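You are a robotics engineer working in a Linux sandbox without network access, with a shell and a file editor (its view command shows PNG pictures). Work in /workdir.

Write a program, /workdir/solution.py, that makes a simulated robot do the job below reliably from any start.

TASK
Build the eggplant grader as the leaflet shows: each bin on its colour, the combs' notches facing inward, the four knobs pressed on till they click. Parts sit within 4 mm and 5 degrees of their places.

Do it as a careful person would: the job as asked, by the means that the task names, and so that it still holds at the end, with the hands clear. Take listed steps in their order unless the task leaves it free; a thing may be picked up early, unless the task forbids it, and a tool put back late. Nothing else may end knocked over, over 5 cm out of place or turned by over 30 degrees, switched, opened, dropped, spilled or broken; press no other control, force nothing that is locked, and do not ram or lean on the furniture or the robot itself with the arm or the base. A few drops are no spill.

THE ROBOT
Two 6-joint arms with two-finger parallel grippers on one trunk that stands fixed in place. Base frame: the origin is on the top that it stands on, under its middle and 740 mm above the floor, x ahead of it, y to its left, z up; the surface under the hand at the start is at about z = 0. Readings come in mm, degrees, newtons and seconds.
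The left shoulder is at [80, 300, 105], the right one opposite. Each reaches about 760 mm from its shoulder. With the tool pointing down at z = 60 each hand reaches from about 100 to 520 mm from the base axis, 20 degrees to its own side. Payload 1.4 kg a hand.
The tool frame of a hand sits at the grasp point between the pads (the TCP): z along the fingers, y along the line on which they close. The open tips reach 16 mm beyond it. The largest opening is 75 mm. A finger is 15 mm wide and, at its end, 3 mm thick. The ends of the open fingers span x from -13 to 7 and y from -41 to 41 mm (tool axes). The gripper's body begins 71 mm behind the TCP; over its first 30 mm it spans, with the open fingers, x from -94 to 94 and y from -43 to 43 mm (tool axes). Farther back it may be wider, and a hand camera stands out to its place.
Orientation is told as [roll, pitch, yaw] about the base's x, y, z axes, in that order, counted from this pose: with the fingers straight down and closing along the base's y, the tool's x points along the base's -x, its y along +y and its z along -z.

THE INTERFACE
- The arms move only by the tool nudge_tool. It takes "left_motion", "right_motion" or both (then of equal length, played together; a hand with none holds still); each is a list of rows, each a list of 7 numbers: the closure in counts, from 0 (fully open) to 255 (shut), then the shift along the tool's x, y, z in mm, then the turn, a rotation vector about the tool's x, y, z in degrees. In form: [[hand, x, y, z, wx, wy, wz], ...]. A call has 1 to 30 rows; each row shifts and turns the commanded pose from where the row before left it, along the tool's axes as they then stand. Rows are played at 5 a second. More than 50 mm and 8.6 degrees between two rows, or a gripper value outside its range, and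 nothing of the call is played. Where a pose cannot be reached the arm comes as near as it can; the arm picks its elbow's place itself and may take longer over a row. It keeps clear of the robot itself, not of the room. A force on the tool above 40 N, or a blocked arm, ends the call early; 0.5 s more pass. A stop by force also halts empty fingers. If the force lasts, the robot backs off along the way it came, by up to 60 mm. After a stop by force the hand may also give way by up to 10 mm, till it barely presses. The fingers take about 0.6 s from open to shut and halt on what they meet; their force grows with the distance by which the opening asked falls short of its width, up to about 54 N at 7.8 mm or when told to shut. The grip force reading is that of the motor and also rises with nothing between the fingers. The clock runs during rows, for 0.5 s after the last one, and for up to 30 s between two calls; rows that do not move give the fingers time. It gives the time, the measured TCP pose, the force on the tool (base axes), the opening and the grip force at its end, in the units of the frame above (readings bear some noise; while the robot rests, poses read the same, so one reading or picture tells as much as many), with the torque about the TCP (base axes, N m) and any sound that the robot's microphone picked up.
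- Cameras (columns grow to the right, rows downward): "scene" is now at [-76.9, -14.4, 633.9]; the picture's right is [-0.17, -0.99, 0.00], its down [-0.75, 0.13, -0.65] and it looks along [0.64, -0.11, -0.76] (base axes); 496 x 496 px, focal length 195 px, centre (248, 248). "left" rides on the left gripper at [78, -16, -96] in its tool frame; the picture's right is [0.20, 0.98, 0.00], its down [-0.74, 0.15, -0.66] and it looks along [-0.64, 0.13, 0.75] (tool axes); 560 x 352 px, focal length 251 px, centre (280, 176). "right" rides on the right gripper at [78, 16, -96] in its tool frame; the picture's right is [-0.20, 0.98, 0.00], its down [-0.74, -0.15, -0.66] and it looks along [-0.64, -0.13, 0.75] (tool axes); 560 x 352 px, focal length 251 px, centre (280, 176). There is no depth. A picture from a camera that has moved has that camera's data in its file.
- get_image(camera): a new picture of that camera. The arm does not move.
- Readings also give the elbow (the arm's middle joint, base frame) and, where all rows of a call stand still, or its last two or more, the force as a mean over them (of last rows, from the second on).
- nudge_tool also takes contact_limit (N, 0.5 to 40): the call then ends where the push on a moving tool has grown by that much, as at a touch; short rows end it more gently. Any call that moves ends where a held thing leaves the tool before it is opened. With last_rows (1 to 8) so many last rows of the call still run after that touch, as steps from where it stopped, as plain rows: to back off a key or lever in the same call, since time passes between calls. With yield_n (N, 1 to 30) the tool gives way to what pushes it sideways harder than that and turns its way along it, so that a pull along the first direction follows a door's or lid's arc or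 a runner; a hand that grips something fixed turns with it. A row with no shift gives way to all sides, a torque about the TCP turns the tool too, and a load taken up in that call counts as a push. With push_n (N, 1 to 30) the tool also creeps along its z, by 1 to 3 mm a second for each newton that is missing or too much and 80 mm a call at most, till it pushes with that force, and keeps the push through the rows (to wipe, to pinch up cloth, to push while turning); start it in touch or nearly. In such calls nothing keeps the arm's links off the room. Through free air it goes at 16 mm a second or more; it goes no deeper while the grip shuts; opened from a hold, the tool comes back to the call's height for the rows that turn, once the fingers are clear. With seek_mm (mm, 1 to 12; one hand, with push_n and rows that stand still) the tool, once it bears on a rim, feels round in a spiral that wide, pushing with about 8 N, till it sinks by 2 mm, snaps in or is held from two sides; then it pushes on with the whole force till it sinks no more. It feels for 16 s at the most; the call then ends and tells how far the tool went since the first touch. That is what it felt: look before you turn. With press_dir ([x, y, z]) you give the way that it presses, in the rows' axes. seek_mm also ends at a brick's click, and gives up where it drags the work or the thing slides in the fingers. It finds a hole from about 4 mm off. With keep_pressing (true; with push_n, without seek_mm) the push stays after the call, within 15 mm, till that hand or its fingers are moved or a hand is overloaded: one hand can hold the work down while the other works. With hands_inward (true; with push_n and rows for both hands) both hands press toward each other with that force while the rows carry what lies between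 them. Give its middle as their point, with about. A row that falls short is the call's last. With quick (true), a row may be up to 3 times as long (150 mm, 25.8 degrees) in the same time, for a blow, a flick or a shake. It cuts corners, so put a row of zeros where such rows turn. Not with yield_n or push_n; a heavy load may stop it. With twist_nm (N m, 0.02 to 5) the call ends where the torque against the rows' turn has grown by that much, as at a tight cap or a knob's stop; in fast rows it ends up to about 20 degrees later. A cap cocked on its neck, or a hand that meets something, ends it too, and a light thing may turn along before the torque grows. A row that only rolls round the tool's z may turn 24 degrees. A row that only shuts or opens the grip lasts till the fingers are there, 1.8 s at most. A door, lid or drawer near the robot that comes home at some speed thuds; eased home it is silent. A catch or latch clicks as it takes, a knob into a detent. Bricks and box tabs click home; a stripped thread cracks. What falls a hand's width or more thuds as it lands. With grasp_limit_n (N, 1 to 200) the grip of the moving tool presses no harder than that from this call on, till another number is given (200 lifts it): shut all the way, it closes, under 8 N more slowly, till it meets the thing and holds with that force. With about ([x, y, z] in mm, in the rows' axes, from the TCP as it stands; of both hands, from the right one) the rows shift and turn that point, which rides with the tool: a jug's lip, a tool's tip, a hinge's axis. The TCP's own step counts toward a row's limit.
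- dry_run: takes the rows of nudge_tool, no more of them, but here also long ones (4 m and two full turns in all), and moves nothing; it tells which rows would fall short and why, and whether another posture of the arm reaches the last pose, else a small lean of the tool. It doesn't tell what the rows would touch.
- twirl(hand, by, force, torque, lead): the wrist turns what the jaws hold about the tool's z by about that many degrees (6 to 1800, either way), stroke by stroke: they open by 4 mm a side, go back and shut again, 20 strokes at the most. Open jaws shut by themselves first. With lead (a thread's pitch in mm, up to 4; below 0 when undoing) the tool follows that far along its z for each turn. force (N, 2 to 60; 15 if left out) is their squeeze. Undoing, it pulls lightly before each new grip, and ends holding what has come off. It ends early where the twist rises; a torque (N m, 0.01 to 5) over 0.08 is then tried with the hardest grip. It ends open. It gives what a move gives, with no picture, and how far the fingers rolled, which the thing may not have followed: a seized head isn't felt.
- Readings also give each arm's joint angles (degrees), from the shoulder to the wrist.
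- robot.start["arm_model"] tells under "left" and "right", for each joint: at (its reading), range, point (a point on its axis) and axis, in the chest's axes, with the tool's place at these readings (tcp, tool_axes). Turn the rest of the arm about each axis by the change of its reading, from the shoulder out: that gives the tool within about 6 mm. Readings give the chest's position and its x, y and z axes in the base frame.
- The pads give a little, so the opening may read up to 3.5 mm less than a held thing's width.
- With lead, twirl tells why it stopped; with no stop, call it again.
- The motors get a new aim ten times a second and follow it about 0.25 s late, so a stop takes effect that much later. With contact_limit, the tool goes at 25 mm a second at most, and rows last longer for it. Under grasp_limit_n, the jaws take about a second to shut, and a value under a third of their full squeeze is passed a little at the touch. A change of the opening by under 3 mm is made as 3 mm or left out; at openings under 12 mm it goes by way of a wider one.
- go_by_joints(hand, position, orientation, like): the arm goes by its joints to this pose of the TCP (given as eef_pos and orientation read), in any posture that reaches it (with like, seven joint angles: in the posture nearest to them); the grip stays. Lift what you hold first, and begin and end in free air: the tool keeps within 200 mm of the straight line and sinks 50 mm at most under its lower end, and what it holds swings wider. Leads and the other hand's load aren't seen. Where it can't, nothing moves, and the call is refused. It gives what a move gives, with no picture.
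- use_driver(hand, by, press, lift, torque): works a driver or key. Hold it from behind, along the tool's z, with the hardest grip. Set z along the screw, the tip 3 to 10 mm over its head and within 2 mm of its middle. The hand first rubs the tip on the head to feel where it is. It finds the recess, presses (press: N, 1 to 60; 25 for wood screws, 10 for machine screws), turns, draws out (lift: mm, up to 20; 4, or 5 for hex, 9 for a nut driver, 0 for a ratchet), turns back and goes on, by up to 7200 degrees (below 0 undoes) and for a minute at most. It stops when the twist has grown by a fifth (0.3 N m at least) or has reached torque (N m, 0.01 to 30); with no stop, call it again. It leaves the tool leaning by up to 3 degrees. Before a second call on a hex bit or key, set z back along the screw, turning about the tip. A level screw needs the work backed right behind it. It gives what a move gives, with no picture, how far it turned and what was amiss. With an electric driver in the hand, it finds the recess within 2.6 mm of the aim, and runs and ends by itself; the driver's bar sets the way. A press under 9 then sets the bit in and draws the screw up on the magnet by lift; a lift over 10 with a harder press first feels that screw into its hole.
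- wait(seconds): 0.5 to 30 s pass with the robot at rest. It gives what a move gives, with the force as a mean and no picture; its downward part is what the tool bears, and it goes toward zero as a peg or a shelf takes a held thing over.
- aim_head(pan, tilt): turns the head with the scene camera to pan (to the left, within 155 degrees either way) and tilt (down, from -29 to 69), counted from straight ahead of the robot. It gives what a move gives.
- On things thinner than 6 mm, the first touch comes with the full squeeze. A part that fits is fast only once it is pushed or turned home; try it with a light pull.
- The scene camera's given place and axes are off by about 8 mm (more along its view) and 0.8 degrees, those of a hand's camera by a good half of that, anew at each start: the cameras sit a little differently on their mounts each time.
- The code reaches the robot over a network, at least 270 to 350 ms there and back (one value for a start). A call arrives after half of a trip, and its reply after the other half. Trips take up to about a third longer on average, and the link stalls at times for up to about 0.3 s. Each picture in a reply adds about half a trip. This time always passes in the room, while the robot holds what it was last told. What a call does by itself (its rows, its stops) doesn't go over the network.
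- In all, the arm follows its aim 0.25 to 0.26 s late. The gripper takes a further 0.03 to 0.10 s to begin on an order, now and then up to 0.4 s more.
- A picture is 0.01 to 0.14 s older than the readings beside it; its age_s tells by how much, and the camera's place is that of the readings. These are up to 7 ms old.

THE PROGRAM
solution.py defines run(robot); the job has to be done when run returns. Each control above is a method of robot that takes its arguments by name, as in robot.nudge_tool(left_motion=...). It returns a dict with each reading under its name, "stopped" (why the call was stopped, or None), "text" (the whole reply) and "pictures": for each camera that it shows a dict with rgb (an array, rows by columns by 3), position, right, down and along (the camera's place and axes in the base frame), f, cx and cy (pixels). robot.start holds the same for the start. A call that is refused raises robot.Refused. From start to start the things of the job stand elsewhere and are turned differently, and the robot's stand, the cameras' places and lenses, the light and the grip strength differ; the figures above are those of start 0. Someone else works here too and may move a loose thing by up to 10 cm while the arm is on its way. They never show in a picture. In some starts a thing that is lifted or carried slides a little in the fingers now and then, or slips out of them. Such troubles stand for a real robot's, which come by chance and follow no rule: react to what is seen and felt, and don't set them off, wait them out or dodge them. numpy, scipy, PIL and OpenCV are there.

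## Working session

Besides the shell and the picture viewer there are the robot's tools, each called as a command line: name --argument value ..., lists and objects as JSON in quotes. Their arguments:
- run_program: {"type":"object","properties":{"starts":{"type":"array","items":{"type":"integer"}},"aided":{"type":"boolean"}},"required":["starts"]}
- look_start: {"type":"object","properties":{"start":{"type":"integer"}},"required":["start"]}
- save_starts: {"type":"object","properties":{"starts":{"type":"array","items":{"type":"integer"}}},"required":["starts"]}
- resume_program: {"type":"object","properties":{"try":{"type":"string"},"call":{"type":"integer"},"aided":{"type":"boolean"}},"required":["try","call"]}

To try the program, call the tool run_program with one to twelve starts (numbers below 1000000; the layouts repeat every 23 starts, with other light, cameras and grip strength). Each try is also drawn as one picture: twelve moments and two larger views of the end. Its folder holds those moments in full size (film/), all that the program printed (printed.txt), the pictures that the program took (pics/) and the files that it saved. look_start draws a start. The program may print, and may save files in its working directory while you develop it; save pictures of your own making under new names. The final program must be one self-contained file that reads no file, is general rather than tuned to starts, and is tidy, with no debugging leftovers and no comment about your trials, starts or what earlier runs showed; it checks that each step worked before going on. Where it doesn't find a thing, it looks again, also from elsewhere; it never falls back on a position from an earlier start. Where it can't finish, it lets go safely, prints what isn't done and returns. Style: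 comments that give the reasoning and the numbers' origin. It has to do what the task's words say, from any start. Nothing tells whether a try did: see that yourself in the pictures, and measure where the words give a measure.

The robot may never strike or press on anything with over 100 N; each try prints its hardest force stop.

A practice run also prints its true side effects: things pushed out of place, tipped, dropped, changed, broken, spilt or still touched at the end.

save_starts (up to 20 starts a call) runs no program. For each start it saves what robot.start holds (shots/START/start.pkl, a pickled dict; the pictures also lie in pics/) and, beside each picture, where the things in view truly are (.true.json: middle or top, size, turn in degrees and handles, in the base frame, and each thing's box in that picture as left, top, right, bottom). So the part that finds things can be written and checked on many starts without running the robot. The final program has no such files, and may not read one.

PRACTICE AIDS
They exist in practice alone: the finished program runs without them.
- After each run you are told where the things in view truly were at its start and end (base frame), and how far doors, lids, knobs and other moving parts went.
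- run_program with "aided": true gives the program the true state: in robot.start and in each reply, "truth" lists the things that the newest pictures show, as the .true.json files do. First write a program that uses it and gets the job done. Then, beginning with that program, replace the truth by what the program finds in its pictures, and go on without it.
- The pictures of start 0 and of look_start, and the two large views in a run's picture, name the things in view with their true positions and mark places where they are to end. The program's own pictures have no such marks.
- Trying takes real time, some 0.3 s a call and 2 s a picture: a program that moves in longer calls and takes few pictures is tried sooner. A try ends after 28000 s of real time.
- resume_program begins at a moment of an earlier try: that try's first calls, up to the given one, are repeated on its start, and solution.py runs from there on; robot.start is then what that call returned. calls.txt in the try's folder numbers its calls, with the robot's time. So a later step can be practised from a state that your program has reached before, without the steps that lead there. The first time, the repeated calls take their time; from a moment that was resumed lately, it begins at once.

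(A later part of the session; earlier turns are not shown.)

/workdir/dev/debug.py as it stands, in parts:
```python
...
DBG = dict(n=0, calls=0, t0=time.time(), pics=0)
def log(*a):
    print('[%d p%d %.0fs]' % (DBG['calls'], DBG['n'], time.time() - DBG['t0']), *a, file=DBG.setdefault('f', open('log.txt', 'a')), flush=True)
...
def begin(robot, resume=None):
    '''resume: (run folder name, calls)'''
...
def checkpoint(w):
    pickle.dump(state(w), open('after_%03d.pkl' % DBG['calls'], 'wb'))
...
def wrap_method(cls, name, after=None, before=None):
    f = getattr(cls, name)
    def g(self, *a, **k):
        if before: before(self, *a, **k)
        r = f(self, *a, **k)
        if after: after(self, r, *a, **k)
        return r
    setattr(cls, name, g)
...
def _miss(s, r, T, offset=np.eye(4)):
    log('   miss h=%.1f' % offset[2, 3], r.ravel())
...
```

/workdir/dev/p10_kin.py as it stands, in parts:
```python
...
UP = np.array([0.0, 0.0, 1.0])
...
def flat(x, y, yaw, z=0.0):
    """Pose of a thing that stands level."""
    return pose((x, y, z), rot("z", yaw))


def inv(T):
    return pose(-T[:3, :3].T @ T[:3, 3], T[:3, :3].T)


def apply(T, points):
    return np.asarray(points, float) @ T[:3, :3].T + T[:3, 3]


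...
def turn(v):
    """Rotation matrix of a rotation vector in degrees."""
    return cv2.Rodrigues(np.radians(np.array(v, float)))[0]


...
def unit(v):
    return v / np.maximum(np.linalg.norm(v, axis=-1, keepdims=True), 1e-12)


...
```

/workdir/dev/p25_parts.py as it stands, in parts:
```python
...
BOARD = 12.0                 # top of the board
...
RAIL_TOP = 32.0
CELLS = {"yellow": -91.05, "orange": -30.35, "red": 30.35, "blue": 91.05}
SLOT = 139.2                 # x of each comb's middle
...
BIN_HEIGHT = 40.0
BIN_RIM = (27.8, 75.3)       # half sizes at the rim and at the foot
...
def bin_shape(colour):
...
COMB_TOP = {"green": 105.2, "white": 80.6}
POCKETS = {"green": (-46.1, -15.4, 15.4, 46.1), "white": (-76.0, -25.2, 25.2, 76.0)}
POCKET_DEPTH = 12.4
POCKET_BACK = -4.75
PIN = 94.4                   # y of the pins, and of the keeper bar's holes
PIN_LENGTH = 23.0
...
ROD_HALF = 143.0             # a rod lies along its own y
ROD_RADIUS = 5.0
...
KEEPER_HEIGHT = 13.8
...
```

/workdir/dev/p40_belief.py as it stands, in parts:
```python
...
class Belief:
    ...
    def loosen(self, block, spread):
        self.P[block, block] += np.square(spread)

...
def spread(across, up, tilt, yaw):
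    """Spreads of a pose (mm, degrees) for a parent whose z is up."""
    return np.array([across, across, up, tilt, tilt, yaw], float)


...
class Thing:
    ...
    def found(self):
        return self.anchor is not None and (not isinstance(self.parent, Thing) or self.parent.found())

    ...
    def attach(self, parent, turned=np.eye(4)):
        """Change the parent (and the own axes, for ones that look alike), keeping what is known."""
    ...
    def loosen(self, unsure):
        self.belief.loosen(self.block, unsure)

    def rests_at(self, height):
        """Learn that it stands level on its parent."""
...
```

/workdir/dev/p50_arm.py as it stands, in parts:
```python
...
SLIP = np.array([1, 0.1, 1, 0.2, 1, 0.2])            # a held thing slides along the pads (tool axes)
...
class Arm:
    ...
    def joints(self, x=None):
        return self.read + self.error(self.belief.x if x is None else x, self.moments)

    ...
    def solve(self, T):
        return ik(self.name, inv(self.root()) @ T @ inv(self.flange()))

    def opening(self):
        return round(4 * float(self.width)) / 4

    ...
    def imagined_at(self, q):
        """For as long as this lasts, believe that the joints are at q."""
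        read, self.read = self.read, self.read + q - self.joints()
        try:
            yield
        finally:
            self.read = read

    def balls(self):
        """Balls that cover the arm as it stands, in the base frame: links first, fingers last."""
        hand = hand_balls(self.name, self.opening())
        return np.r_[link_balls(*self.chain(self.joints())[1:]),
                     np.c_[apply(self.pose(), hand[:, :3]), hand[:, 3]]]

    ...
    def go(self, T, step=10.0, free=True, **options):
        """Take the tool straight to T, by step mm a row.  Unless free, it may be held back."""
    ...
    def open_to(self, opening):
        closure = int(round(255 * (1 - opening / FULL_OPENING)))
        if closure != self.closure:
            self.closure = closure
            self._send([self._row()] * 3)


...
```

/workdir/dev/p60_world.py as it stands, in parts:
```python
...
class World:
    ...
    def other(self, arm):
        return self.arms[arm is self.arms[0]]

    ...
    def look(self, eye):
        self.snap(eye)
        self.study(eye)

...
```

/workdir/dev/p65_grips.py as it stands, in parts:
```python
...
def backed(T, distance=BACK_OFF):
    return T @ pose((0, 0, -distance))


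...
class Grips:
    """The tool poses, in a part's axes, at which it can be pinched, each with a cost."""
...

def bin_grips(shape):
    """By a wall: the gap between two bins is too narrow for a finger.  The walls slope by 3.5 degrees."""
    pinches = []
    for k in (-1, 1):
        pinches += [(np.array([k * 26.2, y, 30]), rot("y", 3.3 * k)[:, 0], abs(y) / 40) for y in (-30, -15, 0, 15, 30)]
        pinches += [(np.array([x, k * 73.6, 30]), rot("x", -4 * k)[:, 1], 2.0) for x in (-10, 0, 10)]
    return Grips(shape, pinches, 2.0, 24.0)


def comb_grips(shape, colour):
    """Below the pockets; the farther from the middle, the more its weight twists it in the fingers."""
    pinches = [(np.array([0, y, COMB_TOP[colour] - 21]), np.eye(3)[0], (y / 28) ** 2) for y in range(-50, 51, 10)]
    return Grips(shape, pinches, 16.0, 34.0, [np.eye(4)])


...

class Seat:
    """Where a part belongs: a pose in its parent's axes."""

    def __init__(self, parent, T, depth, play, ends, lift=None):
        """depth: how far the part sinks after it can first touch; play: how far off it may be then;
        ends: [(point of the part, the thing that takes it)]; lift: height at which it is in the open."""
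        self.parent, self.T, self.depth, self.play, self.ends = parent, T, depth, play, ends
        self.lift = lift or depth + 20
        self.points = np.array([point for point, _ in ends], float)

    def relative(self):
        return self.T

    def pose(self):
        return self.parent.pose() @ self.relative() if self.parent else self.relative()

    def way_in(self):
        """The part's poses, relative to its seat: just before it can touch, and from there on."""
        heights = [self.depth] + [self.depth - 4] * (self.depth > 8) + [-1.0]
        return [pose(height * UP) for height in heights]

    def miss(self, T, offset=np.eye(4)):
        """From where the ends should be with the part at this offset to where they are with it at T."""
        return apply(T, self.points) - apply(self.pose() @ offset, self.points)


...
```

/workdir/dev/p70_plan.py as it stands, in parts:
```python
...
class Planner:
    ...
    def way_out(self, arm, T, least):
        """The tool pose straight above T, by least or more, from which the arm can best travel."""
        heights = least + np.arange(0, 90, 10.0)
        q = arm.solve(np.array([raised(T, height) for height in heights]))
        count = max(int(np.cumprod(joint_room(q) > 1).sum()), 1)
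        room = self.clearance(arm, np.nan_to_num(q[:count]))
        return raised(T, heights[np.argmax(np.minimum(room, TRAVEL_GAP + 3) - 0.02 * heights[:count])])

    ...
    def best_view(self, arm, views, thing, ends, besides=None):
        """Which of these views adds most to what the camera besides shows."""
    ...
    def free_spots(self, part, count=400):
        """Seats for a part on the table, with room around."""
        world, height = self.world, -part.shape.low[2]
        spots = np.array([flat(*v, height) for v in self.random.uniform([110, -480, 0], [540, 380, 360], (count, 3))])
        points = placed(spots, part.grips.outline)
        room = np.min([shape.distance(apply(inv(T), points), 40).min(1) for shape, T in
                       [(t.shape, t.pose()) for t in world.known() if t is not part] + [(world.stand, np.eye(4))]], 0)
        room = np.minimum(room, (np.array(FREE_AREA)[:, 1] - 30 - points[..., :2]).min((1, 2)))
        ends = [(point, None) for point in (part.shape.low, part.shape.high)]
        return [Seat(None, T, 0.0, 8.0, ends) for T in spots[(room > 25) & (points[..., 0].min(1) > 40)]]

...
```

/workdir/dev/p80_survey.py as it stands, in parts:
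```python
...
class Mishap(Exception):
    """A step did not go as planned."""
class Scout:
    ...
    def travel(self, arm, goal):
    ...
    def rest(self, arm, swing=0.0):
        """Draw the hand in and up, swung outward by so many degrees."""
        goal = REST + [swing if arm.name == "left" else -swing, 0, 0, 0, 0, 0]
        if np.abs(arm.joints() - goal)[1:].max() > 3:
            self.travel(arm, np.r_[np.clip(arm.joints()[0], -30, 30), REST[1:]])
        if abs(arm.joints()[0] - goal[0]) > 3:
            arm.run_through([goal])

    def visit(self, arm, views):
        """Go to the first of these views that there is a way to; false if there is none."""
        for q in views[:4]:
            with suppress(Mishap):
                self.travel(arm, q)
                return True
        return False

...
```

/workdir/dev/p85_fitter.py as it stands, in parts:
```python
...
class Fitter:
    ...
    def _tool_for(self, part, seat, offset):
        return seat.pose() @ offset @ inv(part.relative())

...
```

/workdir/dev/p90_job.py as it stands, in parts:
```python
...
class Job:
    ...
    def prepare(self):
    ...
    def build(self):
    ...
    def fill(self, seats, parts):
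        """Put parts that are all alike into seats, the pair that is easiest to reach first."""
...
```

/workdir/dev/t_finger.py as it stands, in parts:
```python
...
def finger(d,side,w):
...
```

```bash
cd /workdir; cat dev/p80_survey.py dev/p85_fitter.py dev/p90_job.py; cat dev/debug.py; cat dev/x_all.py
```

```text
# ---------------------------------------------------------------------------
# Getting about, and finding out where everything is
# ---------------------------------------------------------------------------

class Mishap(Exception):
    """A step did not go as planned."""


class Scout:
    """Moves the arms through free air and looks for things."""

    def __init__(self, world, planner):
        self.world, self.planner = world, planner

    def floor(self):
        """Height up to which things that are not yet found may stand."""
        return max([t.shape.high[2] + 10 for t in self.world.things if not t.found()], default=0.0)

    def travel(self, arm, goal):
        for _ in range(3):
            corners = self.planner.route(arm, goal, self.floor())
            if corners is None:
                raise Mishap(f"no free way for the {arm.name} arm")
            if arm.run_through(corners):
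                return
            if arm.held and arm.width < arm.held.grips.width - 5:
                raise Mishap(f"the {arm.held.name} slipped out")
        raise Mishap(f"the {arm.name} arm is blocked")

    def rest(self, arm, swing=0.0):
        """Draw the hand in and up, swung outward by so many degrees."""
        goal = REST + [swing if arm.name == "left" else -swing, 0, 0, 0, 0, 0]
        if np.abs(arm.joints() - goal)[1:].max() > 3:
            self.travel(arm, np.r_[np.clip(arm.joints()[0], -30, 30), REST[1:]])
        if abs(arm.joints()[0] - goal[0]) > 3:
            arm.run_through([goal])

    def visit(self, arm, views):
        """Go to the first of these views that there is a way to; false if there is none."""
        for q in views[:4]:
            with suppress(Mishap):
                self.travel(arm, q)
                return True
        return False

    def find_missing(self, eye, least):
        """Search the eye's picture for all that is not yet found; true if nothing is missing then."""
        world = self.world
        for thing in world.things:
            if not thing.parent and not thing.found():
                world.find(eye, thing, least=least)
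        return len(world.known()) == len(world.things)

    def overview(self, least):
        """Look over the table with the scene camera, with the arms swung this way and that."""
        world = self.world
        for swing in (65, -25, 30):
            for arm in world.arms:
                self.rest(arm, swing)
            world.look(world.head)
            if self.find_missing(world.head, least):
                break
        for arm in world.arms:
            self.rest(arm)

    def tune(self, arm, base):
        """Learn how the camera sits on the hand, and from looks at the base how the arm errs."""
        world, planner = self.world, self.planner
        for opening in (FULL_OPENING, 15, 45):
            arm.open_to(opening)
            world.sight_fingers(arm)
        good = 0
        for _ in range(6):
            # At first the hand may be some centimetres from where it is read.
            views = planner.views(arm, base.pose()[:3, 3], (300, 420), floor=max(self.floor(), 110 if good else 150))
            if good:
                views = views[np.argsort(-np.linalg.norm(views[:8] - arm.joints(), axis=1))]
            else:
                views = planner.best_view(arm, views, base, [((0, 0, 0), None)])
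            if self.visit(arm, views):
                world.snap(arm)
                good += world.align(arm, base) > GOOD_SHARE
            if good == 3:
                return self.rest(arm)
        raise Mishap(f"the {arm.name} hand's camera does not show the base")

    def nearest_first(self, point):
        return sorted(self.world.arms, key=lambda arm: np.linalg.norm(ARM_AXIS[arm.name] - point))

    def look_at(self, point, thing=None, arms=None):
        """Take a picture of a point on the table, or a thing there, from close by.  Gives the arm used."""
        for arm in arms or self.nearest_first(point):
            self.rest(self.world.other(arm))
            views = self.planner.views(arm, point, (200, 340), floor=max(self.floor(), 60))
            if thing:
                ends = [(end, None) for end in (thing.shape.low, thing.shape.high)]
                views = self.planner.best_view(arm, views, thing, ends)
            else:
                views = sorted(views[:12], key=lambda q: np.linalg.norm((fk(arm.name, q) @ arm.lens())[:2, 3] - point[:2]))
            if self.visit(arm, views):
                self.world.look(arm)
                return arm
        return None

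    def confirm(self, thing):
        """Check from close by what was found from afar; forget it if it is not there."""
        world = self.world
        for _ in range(2):
            family = world.family(thing)
            main = family[len(family) // 2]
            arm = self.look_at(apply(main.pose(), (main.shape.low + main.shape.high) / 2), main)
            if not arm:
                continue
            for other in world.known():
                if not other.parent and not other.confirmed:
                    other.confirmed = world.verify(arm, other)
            self.find_missing(arm, 0.7)
            if thing.confirmed:
                return
        thing.anchor = None

    def survey(self):
        """Find everything that is not yet found, and confirm it."""
        world = self.world
        spots = [np.array([x, y, 0.0]) for y in (-480, 330, -220, 60) for x in (200, 480)]
        for attempt in range(3 * len(spots) + len(world.things)):
            doubtful = [t for t in world.known() if not t.parent and not t.confirmed]
            if doubtful:
                self.confirm(doubtful[0])
            elif len(world.known()) < len(world.things):
                spots = spots[1:] + spots[:1]
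                arm = self.look_at(spots[-1])
                if arm:
                    self.find_missing(arm, 0.65 if attempt < 2 * len(spots) else FOUND_SCORE)
            else:
                return
        raise Mishap("not found: " + ", ".join(t.name for t in world.things if not t.found()))


# ---------------------------------------------------------------------------
# Picking a part up and putting it into its seat
# ---------------------------------------------------------------------------

class Fitter:
    def __init__(self, world, planner, scout):
        self.world, self.planner, self.scout = world, planner, scout

    def install(self, part, seat):
        """Bring a part to its seat, by way of the table if it has to be taken anew."""
        banned = []
        for _ in range(8):
            move = self.planner.move(part, seat, banned)
            if not move:
                raise Mishap(f"the {part.name} cannot be taken to its place")
            if not self.pick(part, move):
                continue
            self.put(part, move.arm, move.seat)
            if move.seat is seat and self.sits(part, seat):
                return
        raise Mishap(f"the {part.name} does not stay in its place")

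    def sits(self, part, seat):
        miss = seat.miss(part.pose())
        return np.abs(miss[:, :2]).max() < 3 and np.abs(miss[:, 2]).max() < 2

    def pick(self, part, move):
        """Take a part and lift it.  False if it turned out to lie elsewhere."""
        world, scout, arm, grips = self.world, self.scout, move.arm, part.grips
        scout.rest(world.other(arm))
        arm.open_to(grips.wide)
        planned = part.pose()
        scout.travel(arm, arm.solve(backed(planned @ move.grasp)))
        for back in (22, 8):
            world.look(arm)
            shift, angle = gap(part.pose(), planned)
            if part.missed or shift > 12 or angle > 6 and part.period > 1:
                return False
            arm.go(backed(part.pose() @ move.grasp, back), step=6)
        arm.settle(part.pose() @ move.grasp, 1.0, tries=3)
        arm.open_to(0)
        if not -5 < arm.width - grips.width < 2:
            raise Mishap(f"the fingers missed the {part.name}")
        self._take_hold(arm, part, move)
        arm.go(self.planner.way_out(arm, arm.pose(), 30), step=6, free=False)
        world.look(arm)
        return True

    def _take_hold(self, arm, part, move):
        """Believe that the part goes with the hand, squared up between the pads."""
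        part.attach(arm, inv(move.alike))
        arm.held, grasp = part, move.alike @ move.grasp
        part.loosen([0.5, 3, 0.5, 2, 0.7, 2])

        def off(x):
            T = part.relative(x) @ grasp
            return np.r_[apply(T, PINCH * UP)[1] / 0.3, T[[0, 2], 1] / np.radians(0.7)]

        self.world.belief.require(off, part.block)

    def _tool_for(self, part, seat, offset):
        return seat.pose() @ offset @ inv(part.relative())

    def _post_watcher(self, arm, part, seat):
        """Bring the other hand's camera to where it best shows what the arm's own cannot."""
        watcher, planner = self.world.other(arm), self.planner
        now = arm.joints()
        home = self._tool_for(part, seat, np.eye(4))
        busy = [arm.balls()]
        for T in (home, backed(home)):
            with arm.imagined_at(np.where(np.isnan(arm.solve(T)), now, arm.solve(T))):
                busy.append(arm.balls())
        ends = apply(seat.pose(), seat.points) + (seat.depth if len(seat.points) == 1 else 0) * UP
        size = np.ptp(ends, axis=0).max()
        views = np.concatenate([planner.views(watcher, target, (135 + 0.2 * size, 260 + 0.4 * size), others=np.concatenate(busy))
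                                for target in (ends.mean(0), ends[0], ends[-1])])
        with arm.imagined_at(arm.solve(self._tool_for(part, seat, raised(seat.way_in()[0], 4)))):
            views = planner.best_view(watcher, self.world.random.permutation(views), part, seat.ends, arm)
        return [watcher] if self.scout.visit(watcher, views) else []

    def put(self, part, arm, seat):
        world = self.world
        way = seat.way_in()
        self.scout.travel(arm, arm.solve(self.planner.way_out(arm, self._tool_for(part, seat, way[0]), 14)))
        world.look(arm)
        eyes = self._post_watcher(arm, part, seat) if seat.parent else []
        for attempt in range(5):
            self._aim(part, arm, seat, eyes)
            if self._sink(part, arm, seat, eyes):
                break
        else:
            raise Mishap(f"the {part.name} does not go into its place")
        self._let_go(part, arm, seat)
        for eye in [arm] + eyes:
            world.look(eye)
        arm.go(self.planner.way_out(arm, arm.pose(), 0), free=False)

    def _aim(self, part, arm, seat, eyes):
        """Bring the part right over its seat.

        It comes down by steps and is corrected on the way: a joint that keeps turning the same way
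        keeps the same lag, while one that has to turn back sticks.
        """
        first = seat.way_in()[0]
        for count, height in enumerate((10, 6, 3.5, 2, 7, 4, 2, 7, 4, 2)):
            offset = raised(first, height)
            arm.go(self._tool_for(part, seat, offset), step=5)
            for eye in [arm] * (count % 2 == 0 or not eyes) + eyes:
                self.world.look(eye)
            miss = np.linalg.norm(seat.miss(part.pose(), offset)[:, :2], axis=1).max()
            if miss < (0.4 + 0.03 * count) * seat.play and (height < 5 or seat.play > 4):
                return

    def _sink(self, part, arm, seat, eyes):
        """Lower the part along its way in; false if it comes to stand on something.

        The arm gives about 1 mm to the newton, so a few millimetres at a time press only lightly.
        """
        way = seat.way_in()
        for offset in way[1:]:
            arm.go(self._tool_for(part, seat, offset), step=2.5, free=False)
            part.loosen(SLIP)
            self.world.look((eyes + [arm])[0])
            if seat.miss(part.pose(), offset)[:, 2].max() > 2.5:
                return False
        return True

    def _let_go(self, part, arm, seat):
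        arm.open_to(part.grips.loose)
        arm.held = None
        part.attach(seat.parent)
        part.loosen(spread(0.7, 0.7, 0.7, 0.4))
        if seat.T is not None:
            part.rests_at(seat.T[2, 3])
        arm.go(backed(arm.pose(), 30), step=6)


# ---------------------------------------------------------------------------
# The job
# ---------------------------------------------------------------------------

class Job:
    def __init__(self, robot):
        self.world = world = World(robot)
        self.planner = Planner(world)
        self.scout = Scout(world, self.planner)
        self.fitter = Fitter(world, self.planner, self.scout)

        def part(name, shape, grips, colour=None, **search):
            thing = world.add(name, shape, **search)
            thing.grips, thing.colour = grips, colour
            return thing

        # Big things come first: what is found is masked in the search for the rest.
        self.leaflet = world.add("leaflet", leaflet_shape(), grain=6, period=360)
        self.base = world.add("base", base_shape(), grain=6, period=360)
        grips = bin_grips(bin_shape("red"))
        self.bins = [part(f"{colour} bin", bin_shape(colour), grips, colour, grain=5) for colour in CELLS]
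        holder = world.add("comb holder", holder_shape(), period=360)
        self.combs = []
        for colour, T in (("green", flat(-27, 0, 0, HOLDER_FLOOR)), ("white", flat(27, 0, 180, HOLDER_FLOOR))):
            shape = comb_shape(colour)
            self.combs.append(part(f"{colour} comb", shape, comb_grips(shape, colour), colour))
            self.combs[-1].put(holder, T, [0.8, 2, 0.2, 0.2, 0.3, 0.4])
        rack = world.add("rod rest", rack_shape(), grain=3)
        grips = rod_grips(rod_shape())
        self.rods = [part("rod", rod_shape(), grips, grain=3) for _ in RACK_SLOTS]
        for rod, x in zip(self.rods, RACK_SLOTS):
            rod.put(rack, pose((x, 0, RACK_HEIGHT)), [0.7, 2, 0.2, 0.1, 0.1, 0.3])
        grips = keeper_grips(keeper_shape())
        self.keepers = [part("keeper bar", keeper_shape(), grips, grain=3.5) for _ in range(2)]
        grips = knob_grips(knob_shape())
        self.knobs = [part("knob", knob_shape(), grips, grain=2.5, period=1) for _ in range(4)]

    def prepare(self):
        world, scout = self.world, self.scout
        for arm in world.arms:             # straight up and back from the table
            arm.run_through([np.r_[arm.joints()[0], REST[1:]]])
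        scout.overview(0.62)
        for thing in (self.leaflet, self.base):
            if not thing.found():
                raise Mishap(f"the {thing.name} is not to be seen")
            thing.confirmed = True
        for arm in world.arms:
            scout.tune(arm, self.base)
        world.look(world.head)
        scout.survey()

    def build(self):
        fitter, base = self.fitter, self.base
        # Bins from the far end on: each is held by the wall that faces the cells still empty.
        store = np.mean([part.pose()[:3, 3] for part in self.bins], 0)
        for part in self.bins[::1 if apply(inv(base.pose()), store)[0] > 0 else -1]:
            ends = [((0, y, 0), base) for y in (-BIN_FOOT[1], BIN_FOOT[1])]
            fitter.install(part, Seat(base, flat(CELLS[part.colour], 0, 0, BOARD), 5.0, 1.5, ends, BIN_HEIGHT + 15))
        for part, side in zip(self.combs, (-1, 1)):
            # A little outward in the slot, to leave the rods room
            T = flat(side * (SLOT + 0.3), 0, 90 + 90 * side, BOARD)
            fitter.install(part, Seat(base, T, RAIL_TOP - BOARD, 1.4, [((0, y, 0), base) for y in (-104, 104)]))
        seats = [RodSeat(base, self.combs, number) for number in range(4)]
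        self.fill(seats, self.rods)
        self.fill([Seat(comb, pose(COMB_TOP[comb.colour] * UP), PIN_LENGTH, 0.9, [((0, y, 0), comb) for y in (-PIN, PIN)])
                   for comb in self.combs], self.keepers)
        self.fill([Seat(comb, pose((0, y, COMB_TOP[comb.colour] + KEEPER_HEIGHT)), PIN_LENGTH - KEEPER_HEIGHT, 0.9,
                        [((0, 0, 0), comb)]) for comb in self.combs for y in (-PIN, PIN)], self.knobs)

    def fill(self, seats, parts):
        """Put parts that are all alike into seats, the pair that is easiest to reach first."""
        seats, parts = list(seats), list(parts)
        while seats:
            ease = np.array([[self.planner.ease(part, part.pose(), seat) for seat in seats] for part in parts])
            rows, columns = linear_sum_assignment(np.minimum(ease, 20))
            k = ease[rows, columns].argmin()
            self.fitter.install(parts.pop(rows[k]), seats.pop(columns[k]))


# ===== development only =====
import pickle, time, os, traceback
np.set_printoptions(precision=1, suppress=True, linewidth=200)
exec(open('/workdir/dev/draw.py').read())
DBG = dict(n=0, calls=0, t0=time.time(), pics=0)
def log(*a):
    print('[%d p%d %.0fs]' % (DBG['calls'], DBG['n'], time.time() - DBG['t0']), *a, file=DBG.setdefault('f', open('log.txt', 'a')), flush=True)
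def state(w):
    own = w.things + w.arms
    return dict(x=w.belief.x.copy(), P=w.belief.P.copy(),
                things=[(own.index(t.parent) if t.parent else None, t.anchor, t.confirmed, t.missed) for t in w.things],
                arms=[dict({k: np.copy(getattr(a, k)) for k in ('read', 'moments', 'lead', 'lag', 'command', 'given_mount')}, width=a.width, closure=a.closure,
                           command_known=a.command_known, held=own.index(a.held) if a.held else None) for a in w.arms], head=w.head.picture.camera)
def set_state(w, s):
    own = w.things + w.arms
    w.belief.x, w.belief.P = s['x'].copy(), s['P'].copy()
    for t, (p, a, c, m) in zip(w.things, s['things']):
        t.parent, t.anchor, t.confirmed, t.missed = (None if p is None else own[p]), a, c, m
    for a, d in zip(w.arms, s['arms']):
        for k, v in d.items(): setattr(a, k, v)
        a.held = None if d['held'] is None else own[d['held']]
    w.head.picture.camera = s['head']
def begin(robot, resume=None):
    '''resume: (run folder name, calls)'''
    spy = Spy(robot)
    if resume:
        d = '/workdir/runs/' + resume[0]
        spy.start = pickle.load(open(d + '/start.pkl' if os.path.exists(d + '/start.pkl') else '/workdir/shots/%s/start.pkl' % d.split('start')[1], 'rb'))
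    pickle.dump({k: v for k, v in spy.start.items()}, open('start.pkl', 'wb'))
    job = Job(spy)
    if resume:
        set_state(job.world, pickle.load(open(d + '/after_%03d.pkl' % resume[1], 'rb'))); DBG['calls'] = resume[1]
    return job
def checkpoint(w):
    pickle.dump(state(w), open('after_%03d.pkl' % DBG['calls'], 'wb'))
class Spy:
    def __init__(s, r): s.r = r; s.start = r.start; s.Refused = r.Refused
    def __getattr__(s, name):
        def call(**k):
            DBG['calls'] += 1
            r = getattr(s.r, name)(**k); DBG['last'] = r
            if r.get('stopped') or 'out of reach' in r['text'] or r.get('sound'): log('CALL', name, r.get('stopped'), r.get('sound'), r['text'][:300].replace('\n', ' | '))
            return r
        return call
def wrap_method(cls, name, after=None, before=None):
    f = getattr(cls, name)
    def g(self, *a, **k):
        if before: before(self, *a, **k)
        r = f(self, *a, **k)
        if after: after(self, r, *a, **k)
        return r
    setattr(cls, name, g)
def _snap(w, r, eye):
    DBG['n'] += 1
    os.makedirs('snap', exist_ok=True)
    d = DBG['last']['pictures'][eye.name]
    pickle.dump(dict(state=state(w), eye=eye.name, pic=d, calls=DBG['calls']), open('snap/%03d.pkl' % DBG['n'], 'wb'))
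def _after(w, eye):
    pickle.dump(state(w), open('snap/%03d_after.pkl' % DBG['n'], 'wb'))
def short(t): return t.name.replace(' ', '')[:7]
def _study(w, r, eye):
    _after(w, eye); log('  look', eye.name, ' '.join(short(t) for t in w.things if t.seen), 'MISSED ' + ' '.join(short(t) for t in w.things if t.missed) if any(t.missed for t in w.things) else '')
def _find(w, r, eye, t, *a, **k):
    _after(w, eye)
    if r: log('  found', t.name, eye.name, '%.2f' % r, t.pose()[:3, 3], '%.0f' % yaw_of(t.pose()))
if not globals().get('OFFLINE'):
    wrap_method(World, 'snap', _snap)
    wrap_method(World, 'study', _study)
    wrap_method(World, 'find', _find)
    wrap_method(World, 'sight_fingers', lambda w, r, arm: (_after(w, arm), log('  fingers', arm.name, r, w.belief.x[arm.mount])))
    wrap_method(World, 'align', lambda w, r, eye, t: (_after(w, eye), log('  align', eye.name, '%.2f' % r, w.belief.x[eye.offset], t.pose()[:3, 3])))
    wrap_method(World, 'verify', lambda w, r, eye, t: r and (_after(w, eye), log('  confirmed', t.name, t.pose()[:3, 3], '%.0f' % yaw_of(t.pose()))))
    wrap_method(Planner, 'route', lambda p, r, arm, goal, *a: log('  route', arm.name, None if r is None else len(r), fk(arm.name, goal)[:3, 3]))
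    wrap_method(Mishap, '__init__', lambda e, r, *a: log('MISHAP', *a))
def tool_info(T):
    return 'lean %.0f' % np.degrees(np.arccos(-T[2, 2]))
def _go(a, r, T, **k):
    d = difference(a.pose(), T)
    log('    go', a.name, r, 'err', d, 'F', a.force, 'w %.1f' % a.width)
def _miss(s, r, T, offset=np.eye(4)):
    log('   miss h=%.1f' % offset[2, 3], r.ravel())
if not globals().get('OFFLINE'):
    wrap_method(Fitter, 'install', before=lambda f, part, seat: log('INSTALL', part.name, part.pose()[:3, 3], '->', seat.pose()[:3, 3]))
    wrap_method(Planner, 'move', lambda p, r, part, seat, *a: log(' move', None if not r else '%s cost %.1f %s %s grasp %s %s' % (r.arm.name, r.cost, 'direct' if r.seat is seat else 'via %s' % r.seat.T[:2, 3], tool_info(part.pose() @ r.grasp), apply(r.grasp, PINCH * UP), tool_info(r.seat.pose() @ r.alike @ r.grasp))))
    wrap_method(Arm, 'go', _go)
    wrap_method(Seat, 'miss', _miss)
    wrap_method(Fitter, '_take_hold', before=lambda f, arm, part, move: log('  held width %.1f' % arm.width, untwist(inv(arm.pose()) @ part.pose() @ move.grasp)))
    wrap_method(Fitter, '_sink', lambda f, r, *a: log('  sink', r))
    wrap_method(Fitter, 'sits', lambda f, r, part, seat: log(' SITS', part.name, r))
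    wrap_method(Fitter, 'install', lambda f, r, part, seat: pickle.dump(state(f.world), open('after_%03d.pkl' % DBG['calls'], 'wb')))
def run(robot):
    job = Job(Spy(robot))
    try:
        job.prepare()
        pickle.dump(state(job.world), open('after_%03d.pkl' % DBG['calls'], 'wb'))
        job.build()
        for arm in job.world.arms: job.scout.rest(arm)
    except Exception:
        print(traceback.format_exc()[-500:])
    print('calls', DBG['calls'], 'pics', DBG['n'], '%.0fs' % (time.time() - DBG['t0']))
```

```bash
cd /workdir; cp -r dev old/dev_ctx4; python3 - <<'EOF'
import re
p='dev/p65_grips.py'
s=open(p).read()
a=s.index('def bin_grips'); b=s.index('def comb_grips')
s=s[:a]+'''def bin_grips(shape):
    """By a wall: the gap between two bins is too narrow for a finger."""
    pinches = []
    for k in (-1, 1):
        pinches += [(np.array([k * 26.35, y, 30]), np.eye(3)[0], abs(y) / 40) for y in (-30, -15, 0, 15, 30)]
        pinches += [(np.array([x, k * 73.8, 30]), np.eye(3)[1], 2.0) for x in (-10, 0, 10)]
    return Grips(shape, pinches, 3.0, 24.0)


'''+s[b:]
a=s.index('class Seat:')
s=s[:a]+'''# The part's ends (across, along, up; from their places) before and after one of them goes in,
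# and how far off (across, along) that end may be for it.
Stage = namedtuple("Stage", "hover sunk window")


class Seat:
    """Where a part belongs: a pose in its parent's axes."""

    def __init__(self, parent, T, depth, ends, window=(1.0, 1.0), slide=0.0, lift=None):
        """depth: how far the part sinks after it can first touch; ends: [(point of the part, what takes it)];
        slide: how far short of its stop the first end may go in; lift: height at which it is in the open."""
        self.parent, self.T, self.depth, self.ends = parent, T, depth, ends
        self.window, self.slide, self.lift = np.array(window), slide, lift or depth + 20

    def points(self):
        return np.array([point for point, _ in self.ends], float)

    def relative(self):
        return self.T

    def pose(self):
        return self.parent.pose() @ self.relative() if self.parent else self.relative()

    def _axes(self):
        """Level axes: across, along (from the first end to the last) and up."""
        along = unit(self.pose()[:3, 1] * [1, 1, 0]) * (-1 if self.ends[0][0][1] > 0 else 1)
        return np.c_[np.cross(along, UP), along, UP]

    def miss(self, T):
        """How far from their places the ends are with the part at T."""
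        return (apply(T, self.points()) - apply(self.pose(), self.points())) @ self._axes()

    def missed_by(self, miss):
        """The part's pose at which its ends are that far from their places."""
        T = self.pose()
        ends = apply(T, self.points())
        to = ends + miss @ self._axes().T
        R = turn(np.degrees(np.cross(unit(ends[-1] - ends[0]), unit(to[-1] - to[0])))) @ T[:3, :3]
        return pose(to[0] - R @ self.points()[0], R)

    def stages(self):
        """A long part goes in one end first, so that only one thing at a time has to be hit.

        Where it can, that end enters short of its stop and then slides up against it, which frees
        the other end lengthwise; the sides then guide it down like the blades of scissors.
        """
        def at(slide, heights, lowest):
            return np.array([(0, slide, max(self.depth + height, lowest)) for height in heights[:len(self.ends)]])

        beyond = -4.0 * (self.slide > 0)           # the soft wrist makes half a newton of this
        stages = [Stage(at(self.slide, (2, 11), 0.5), at(self.slide, (-5.5, 3.5), -0.5), self.window),
                  Stage(at(beyond, (-6.5, 2.5), 0.5), at(beyond, (-14, -5.5), -0.5), self.window)]
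        return stages[:len(self.ends)]

    def ends_in(self, T):
        """How many of the ends, from the first on, have gone in with the part at T."""
        return int(np.cumprod(self.miss(T)[:, 2] < max(self.depth - 2.7, 1.8)).sum())


class RodSeat(Seat):
    """Between a pocket of the tall comb and the one across from it, wherever the combs stand."""

    def __init__(self, base, combs, number):
        # A rod is round, so it finds its pocket from some millimetres off.
        ends = [((0, -ROD_HALF, 0), combs[0]), ((0, ROD_HALF, 0), combs[1])]
        super().__init__(base, None, POCKET_DEPTH, ends, (3.0, 4.0), 4.5)
        self.pockets = [(comb, (POCKET_BACK, k * POCKETS[comb.colour][number], COMB_TOP[comb.colour] - POCKET_DEPTH + ROD_RADIUS))
                        for comb, k in zip(combs, (1, -1))]

    def relative(self):
        a, b = (apply(comb.relative(), pocket) for comb, pocket in self.pockets)
        along = unit(b - a)
        across = unit(np.cross(along, UP))
        return pose((a + b) / 2, np.c_[across, along, np.cross(across, along)])


class Hunt:
    """Where an opening may truly be, given the spots at which a part has failed to go in."""

    SPOTS = np.mgrid[-3:3.1:0.25, -3:3.1:0.25].reshape(2, -1).T

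    def __init__(self, window):
        self.window = window
        self.odds = (1 + (self.SPOTS ** 2).sum(1)) ** -2.5      # pictures place it within a millimetre, mostly

    def _hits(self, landings):
        return np.exp(-0.7 * cdist(landings / self.window, self.SPOTS / self.window) ** 3)

    def aim(self):
        return self.SPOTS[(self._hits(self.SPOTS) @ self.odds).argmax()]

    def failed(self, landing):
        self.odds = self.odds * (1 - 0.9 * self._hits(landing[None])[0])
'''
open(p,'w').write(s)

p='dev/p70_plan.py'
s=open(p).read()
s=s.replace('''        ends = [(point, None) for point in (part.shape.low, part.shape.high)]
        return [Seat(None, T, 0.0, 8.0, ends) for T in spots[(room > 25) & (points[..., 0].min(1) > 40)]]''','''        return [Seat(None, T, 0.0, [((0, 0, 0), None)], (12.0, 12.0))
                for T in spots[(room > 25) & (points[..., 0].min(1) > 40)]]''')
open(p,'w').write(s)

p='dev/p80_survey.py'
s=open(p).read()
s=s.replace('''        """Height up to which things that are not yet found may stand."""
        return max([t.shape.high[2] + 10 for t in self.world.things if not t.found()], default=0.0)''','''        """Height up to which things may stand that are not yet found, or that someone has moved."""
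        return max([35.0] + [t.shape.high[2] + 10 for t in self.world.things if not t.found()])''')
open(p,'w').write(s)

p='dev/p85_fitter.py'
s=open(p).read()
a=s.index('    def _tool_for')
s=s[:a]+'''    def _tool_for(self, part, seat, miss):
        return seat.missed_by(miss) @ inv(part.relative())

    def _post_watcher(self, arm, part, seat):
        """Bring the other hand's camera to where it best shows what the arm's own cannot."""
        watcher, planner = self.world.other(arm), self.planner
        now, hover = arm.joints(), seat.stages()[0].hover
        home = self._tool_for(part, seat, 0 * hover)
        busy = [arm.balls()]
        for T in (home, backed(home)):
            with arm.imagined_at(np.where(np.isnan(arm.solve(T)), now, arm.solve(T))):
                busy.append(arm.balls())
        ends = apply(seat.pose(), seat.points()) + (seat.depth if len(seat.ends) == 1 else 0) * UP
        size = np.ptp(ends, axis=0).max()
        watcher.open_to(15)
        views = np.concatenate([planner.views(watcher, target, (135 + 0.2 * size, 260 + 0.4 * size), others=np.concatenate(busy))
                                for target in (ends.mean(0), ends[0], ends[-1])])
        with arm.imagined_at(arm.solve(self._tool_for(part, seat, hover))):
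            views = planner.best_view(watcher, self.world.random.permutation(views), part, seat.ends, arm)
        if not self.scout.visit(watcher, views):
            return []
        # The end that shows better goes in first.
        blur = planner.blur(watcher, part, seat.ends)[:, 0, 0]
        seat.ends = [seat.ends[k] for k in np.argsort(blur)]
        return [watcher]

    def put(self, part, arm, seat):
        world = self.world
        above = self._tool_for(part, seat, seat.stages()[0].hover[:1] * [0, 0, 1])
        self.scout.travel(arm, arm.solve(self.planner.way_out(arm, above, 16)))
        world.look(arm)
        eyes = (self._post_watcher(arm, part, seat) if seat.parent else []) + [arm]
        for height in (10, 4):
            for eye in eyes[height < 10:] if height < 10 else eyes[:-1]:
                world.look(eye)
            arm.go(self._tool_for(part, seat, seat.stages()[0].hover + height * UP), step=5)
        self._insert(part, arm, seat, eyes[0])
        self._seat(part, arm, seat)
        self._let_go(part, arm, seat)
        for eye in eyes[::-1]:
            world.look(eye)
        arm.go(self.planner.way_out(arm, arm.pose(), 0), free=False)

    def _insert(self, part, arm, seat, eye):
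        """Get each end of the part into its opening.

        The wrist is too soft to slide a part about on a rim, so one that lands there is lifted and aimed anew.
        """
        stages = seat.stages()
        hunts = [Hunt(stage.window) for stage in stages]
        end = 0
        for _ in range(16):
            stage, aside = stages[end], np.zeros((len(stages), 3))
            aside[end:, :2] = hunts[end].aim()
            if end and seat.slide:
                arm.go(self._tool_for(part, seat, stage.hover + aside), step=2.5, free=False)
            else:
                self._hover(part, arm, seat, end, stage.hover + aside, eye)
            # The arm gives about 1 mm to the newton, so these few millimetres press only lightly.
            arm.go(self._tool_for(part, seat, stage.sunk + aside), step=2.5, free=False)
            self._touched(part, seat)
            self.world.look(eye)
            done = seat.ends_in(part.pose())
            if done == len(stages):
                return
            if done == end:
                hunts[end].failed((seat.miss(part.pose()) - stage.hover)[end, :2])
            end = done
        raise Mishap(f"the {part.name} does not go into its place")

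    def _hover(self, part, arm, seat, end, miss, eye):
        """Hold one end right over its opening.  Friction stops the joints a little differently each time."""
        looked = False
        for count in range(24):
            off = (seat.miss(part.pose()) - miss)[end]
            if max(np.hypot(*off[:2] / seat.window), abs(off[2]) / 3) > 0.4 + 0.02 * count:
                arm.go(self._tool_for(part, seat, miss), step=4)
                looked = False
            elif looked or not seat.parent:
                return
            else:
                self.world.look(eye)
                looked = True

    def _touched(self, part, seat):
        part.loosen(SLIP)
        for taker in {taker for _, taker in seat.ends if taker}:
            taker.loosen(taker.give)

    def _seat(self, part, arm, seat):
        arm.go(self._tool_for(part, seat, -UP[None]), step=3, free=False)

    def _let_go(self, part, arm, seat):
        arm.open_to(part.grips.loose)
        arm.held = None
        self._touched(part, seat)
        part.attach(seat.parent)
        part.loosen(spread(0.7, 1.0, 0.7, 0.4))
        arm.go(backed(arm.pose(), 30), step=6)
'''
s=s.replace('''        for height in (10, 4):
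            for eye in eyes[height < 10:] if height < 10 else eyes[:-1]:
                world.look(eye)
            arm.go(self._tool_for(part, seat, seat.stages()[0].hover + height * UP), step=5)
''','''        world.look(eyes[0])
        arm.go(self._tool_for(part, seat, seat.stages()[0].hover + 6 * UP), step=5)
        for eye in eyes[::-1]:
            world.look(eye)
''')
s=s.replace('''        miss = seat.miss(part.pose())
        return np.abs(miss[:, :2]).max() < 3 and np.abs(miss[:, 2]).max() < 2
''','''        miss = seat.miss(part.pose())
        if np.abs(miss[:, :2]).max() > 3 or np.abs(miss[:, 2]).max() > 1.8:
            return False
        if seat.T is not None:
            part.rests_at(seat.T[2, 3])
        return True
''')
open(p,'w').write(s)

p='dev/p90_job.py'
s=open(p).read()
a=s.index('    def build(self)'); b=s.index('    def fill(self')
s=s[:a]+'''    def build(self):
        for step in (self.fit_bins, self.fit_combs, self.fit_rods, self.fit_keepers, self.fit_knobs):
            step()

    def fit_bins(self):
        """From the far end on: each is held by the wall that faces the cells still empty."""
        base = self.base
        store = np.mean([part.pose()[:3, 3] for part in self.bins], 0)
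        for part in self.bins[::1 if apply(inv(base.pose()), store)[0] > 0 else -1]:
            x = CELLS[part.colour]
            x += 0.6 * np.sign(x) * (abs(x) > 60)          # the outer cells have no rib outside
            ends = [((0, y, 0), base) for y in (-BIN_RIM[1], BIN_RIM[1])]
            self.fitter.install(part, Seat(base, flat(x, 0, 0, BOARD), 4.0, ends, (1.0, 3.0), 2.5, BIN_HEIGHT + 15))

    def fit_combs(self):
        for part, side in zip(self.combs, (-1, 1)):
            T = flat(side * SLOT, 0, 90 + 90 * side, BOARD)
            ends = [((0, y, 0), self.base) for y in (-90, 90)]
            self.fitter.install(part, Seat(self.base, T, RAIL_TOP - BOARD, ends, (1.0, 3.0), 2.5))

    def fit_rods(self):
        self.fill([RodSeat(self.base, self.combs, number) for number in range(4)], self.rods)

    def fit_keepers(self):
        self.fill([Seat(comb, pose(COMB_TOP[comb.colour] * UP), PIN_LENGTH, [((0, y, 0), comb) for y in (-PIN, PIN)])
                   for comb in self.combs], self.keepers)

    def fit_knobs(self):
        self.fill([Seat(comb, pose((0, y, COMB_TOP[comb.colour] + KEEPER_HEIGHT)), PIN_LENGTH - KEEPER_HEIGHT,
                        [((0, 0, 0), comb)]) for comb in self.combs for y in (-PIN, PIN)], self.knobs)

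'''+s[b:]
s=s.replace('''        grips = bin_grips(bin_shape("red"))''','''        self.base.give = spread(0.3, 0, 0, 0.1)
        grips = bin_grips(bin_shape("red"))''')
s=s.replace('''            self.combs[-1].put(holder, T, [0.8, 2, 0.2, 0.2, 0.3, 0.4])''','''            self.combs[-1].put(holder, T, [0.8, 2, 0.2, 0.2, 0.3, 0.4])
            self.combs[-1].give = np.array([0.4, 0.4, 0.05, 0.05, 1.2, 0.2])       # it rocks in its slot''')
open(p,'w').write(s)

p='dev/debug.py'
s=open(p).read()
s=s.replace('''def _miss(s, r, T, offset=np.eye(4)):
    log('   miss h=%.1f' % offset[2, 3], r.ravel())
''','''def _ends_in(s, r, T):
    log('   ENDS IN', r, s.miss(T).ravel())
''')
s=s.replace("wrap_method(Seat, 'miss', _miss)","wrap_method(Seat, 'ends_in', _ends_in)\n    wrap_method(Fitter, '_hover', lambda f, r, part, arm, seat, end, miss, eye: log('   hover', end, 'aim', miss[end], 'is', seat.miss(part.pose()).ravel()))")
s=s.replace("    wrap_method(Fitter, '_sink', lambda f, r, *a: log('  sink', r))\n","")
s=s.replace("log(' SITS', part.name, r))","log(' SITS', part.name, r, seat.miss(part.pose()).ravel()))")
open(p,'w').write(s)
EOF
cat > dev/x_all.py <<'EOF'
RESUME = None
def run(robot):
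    job = begin(robot, RESUME)
    try:
        if not RESUME:
            job.prepare()
            checkpoint(job.world)
        install = job.fitter.install
        def skip(part, seat):
            if not (part.parent is seat.parent and np.abs(seat.miss(part.pose())).max() < 3): install(part, seat)
        job.fitter.install = skip
        job.build()
        for arm in job.world.arms: job.scout.rest(arm)
    except Exception:
        print(traceback.format_exc()[-500:])
    print('calls', DBG['calls'], 'pics', DBG['n'], '%.0fs' % (time.time() - DBG['t0']))
EOF
cat dev/t_sim.py; cat dev/sim.py | head -120; ./build.sh x_all
```

```text
# python3 dev/t_sim.py x_name start : run that experiment on the offline stand-in, in /tmp/sim/START
import glob,pickle,json,sys,os,shutil
for f in sorted(glob.glob('/workdir/dev/p[0-9]*.py')): exec(compile(open(f).read(),f,'exec'))
import time
class Fake:
    def __init__(s,n): s.start=pickle.load(open(f'/workdir/shots/{n}/start.pkl','rb'))
exec('def truth'+open('/workdir/dev/load.py').read().split('def truth')[1])
exec(compile(open('/workdir/dev/sim.py').read(),'sim.py','exec'))
n=int(sys.argv[2]);d=f'/tmp/sim/{n}';shutil.rmtree(d,ignore_errors=True);os.makedirs(d);os.chdir(d)
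sim=Sim(n)
for f in ('debug',sys.argv[1]): exec(compile(open(f'/workdir/dev/{f}.py').read(),f,'exec'))
run(sim)
for t in sim.w.things[2:]:
    T=inv(sim.j.base.pose())@t.pose()
    if hasattr(t,'grips') and np.abs(T[:2,3]).max()<160: print(t.name,T[:3,3],'%.1f'%yaw_of(T),end='; ')
# offline stand-in for the robot: kinematics + own renderer, no physics.  exec after load.py
COL={'table':(125,128,126),'wood':(150,112,70),'yellow':(190,160,30),'orange':(190,90,30),'red':(170,40,45),'blue':(35,85,170),'green':(35,110,55),'white':(215,212,205),'black':(50,50,52),'steel':(220,222,222),'brown':(70,55,40),'robot':(20,20,22)}
COLS=np.array([COL[p] for p in PAINTS],float)
def true_layout(n):
    j=Job(Fake(n));w=j.world
    if os.path.exists(f'/workdir/layouts/{n%23}.pkl'):
        s=pickle.load(open(f'/workdir/layouts/{n%23}.pkl','rb'));own=w.things
        for t,T in zip(w.things,s): t.parent=None;t.anchor=T
        return j
    T=truth(n);get=lambda name:[t for t in T if t['name']==name]
    P=lambda t,d=0,z=0:flat(*t['centre'][:2],t['yaw']+d,z);Z=np.zeros(6)
    w.find(w.head,w.things[0]);w.belief.P*=0
    j.base.put(None,P(get('grader base')[0]),Z)
    for b,t in zip(j.bins,get('size bin')): b.put(None,P(t,0 if 0 else 0)@flat(0,0,0),Z)
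    a,b=get('tall comb')[0],get('short comb')[0];c=(np.array(a['centre'])+b['centre'])/2;d=np.array(b['centre'])-a['centre']
    j.combs[0].parent.put(None,flat(c[0],c[1],np.degrees(np.arctan2(d[1],d[0]))),Z)
    r=np.array([t['centre'] for t in get('grading rod')]);r=r[r[:,0].argsort()];d=unit(r[-1]-r[0]);c=r[0]+46.2*d
    j.rods[0].parent.put(None,flat(c[0],c[1],np.degrees(np.arctan2(d[1],d[0]))),Z)
    for b,t in zip(j.keepers,get('keeper bar')): b.put(None,P(t),Z)
    for b,t in zip(j.knobs,get('push knob')): b.put(None,P(t),Z)
    for t in w.things:
        if not t.found(): t.put(None,j.planner.free_spots(t,2000)[0].T,Z)
    for t in w.things:
        if t.parent: t.attach(None)
    return j
class Sim:
    class Refused(Exception): pass
    def __init__(s,n,err=1.0):
        s.start=Fake(n).start;s.j=true_layout(n);s.w=s.j.world;s.rng=np.random.default_rng(n);s.head=s.start['pictures']['scene']
        for a in s.w.arms:
            s.w.belief.x[a.offset]=err*s.rng.normal(size=6)*1.5;s.w.belief.x[a.mount]=err*s.rng.normal(size=6)*[2,2,4,.4,.4,.4];a.cmd=read_pose(s.start,a.name)
        s.w.belief.x[s.w.head.mount]=err*s.rng.normal(size=6)*[5,5,7,.6,.6,.6];s.worst=99
    def arm(s,h): return s.w.arms[HANDS.index(h)]
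    def reply(s,text=''):
        r={'stopped':None,'text':text,'pictures':{}}
        for a in s.w.arms:
            T=fk(a.name,a.read);r[a.name+'_eef_pos']=T[:3,3];r[a.name+'_orientation']=Rotation.from_matrix(T[:3,:3]@DOWN).as_euler('xyz',degrees=True)
            r[a.name+'_joint angles']=np.zeros(7);r[a.name+'_width']=a.width;r[a.name+'_wrist_force']=[0,0,0]
        return r
    def step(s,a):
        q=ik(a.name,a.cmd)
        if np.isnan(q).any() or (q<Q_LOW).any() or (q>Q_HIGH).any(): a.cmd=fk(a.name,a.read);return False
        lag=np.array(FRICTION_LAG)+s.rng.normal(size=6)*0.05
        a.read=np.clip(a.read,q-lag,q+lag);a.moments=weight_moments(a.name,a.read);return True
    def nudge_tool(s,left_motion=None,right_motion=None,**k):
        a=s.arm('left' if left_motion else 'right');rows=left_motion or right_motion;assert len(rows)<=30
        for row in rows:
            assert np.linalg.norm(row[1:4])<=50 and np.linalg.norm(row[4:])<=8.6 and 0<=row[0]<=255
            a.cmd=a.cmd@twist(np.array(row[1:]))
            if not s.step(a): return s.reply('out of reach')
            want=75*(1-row[0]/255)
            if a.held and want>a.held.grips.width: a.held.attach(None);a.held=None
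            if not a.held and want<a.width-1:
                for t in s.w.things:
                    if hasattr(t,'grips') and want<t.grips.width and t.shape.distance(apply(inv(t.pose())@a.pose(),[(0,0,PINCH)]),9)[0]<2.5:
                        t.attach(a);a.held=t;break
            a.width=a.held.grips.width-1.5 if a.held else want
        return s.reply()
    def go_by_joints(s,hand,position,orientation):
        a=s.arm(hand);a.cmd=pose(position,Rotation.from_euler('xyz',orientation,degrees=True).as_matrix()@DOWN);s.step(a);return s.reply()
    def wait(s,seconds): return s.reply()
    def get_image(s,camera):
        w=s.w;eye=w.head if camera=='scene' else s.arm(camera);p=eye.picture;C=eye.camera()
        rays=p.rays(np.stack(np.meshgrid(np.arange(p.width),np.arange(p.height)),-1)).reshape(-1,3)
        depth,paint,normal,owner=cast(list(zip(w._shapes(),inv(C)@w._poses())),rays)
        n=normal@C[:3,:3].T;n[owner<0]=UP
        rgb=COLS[paint]*(0.72+0.28*n[:,2]+0.1*n[:,0]+0.08*n[:,1])[:,None]
        hit=np.nonzero(owner==0)[0];L=apply(inv(w.things[0].pose())@C,rays[hit]*depth[hit,None])
        rgb[hit[(np.abs(wrap(L[:,1]-51,102))<35)&(np.abs(wrap(L[:,2]/.866-55,128))<25)&(L[:,2]<200)]]=(120,70,50)
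        rgb=rgb.reshape(p.height,p.width,3).astype(np.float32)
        for b in w._blinds(eye):
            if b[2]>b[3]: cv2.fillConvexPoly(rgb,p.silhouette(b[:3]+0.8*b[3]*BALL_CORNERS),(30,30,30))
        rgb=(cv2.GaussianBlur(rgb,(0,0),0.8)+s.rng.normal(size=rgb.shape)*2).clip(0,255).astype(np.uint8)
        G=p.camera if camera=='scene' else fk(camera,eye.read)@eye.given_mount
        return {'text':'','stopped':None,'pictures':{camera:dict(rgb=rgb,position=G[:3,3],right=G[:3,0],down=G[:3,1],along=G[:3,2],f=p.f,cx=p.centre[0]+.5,cy=p.centre[1]+.5)}}
2493 solution.py
```

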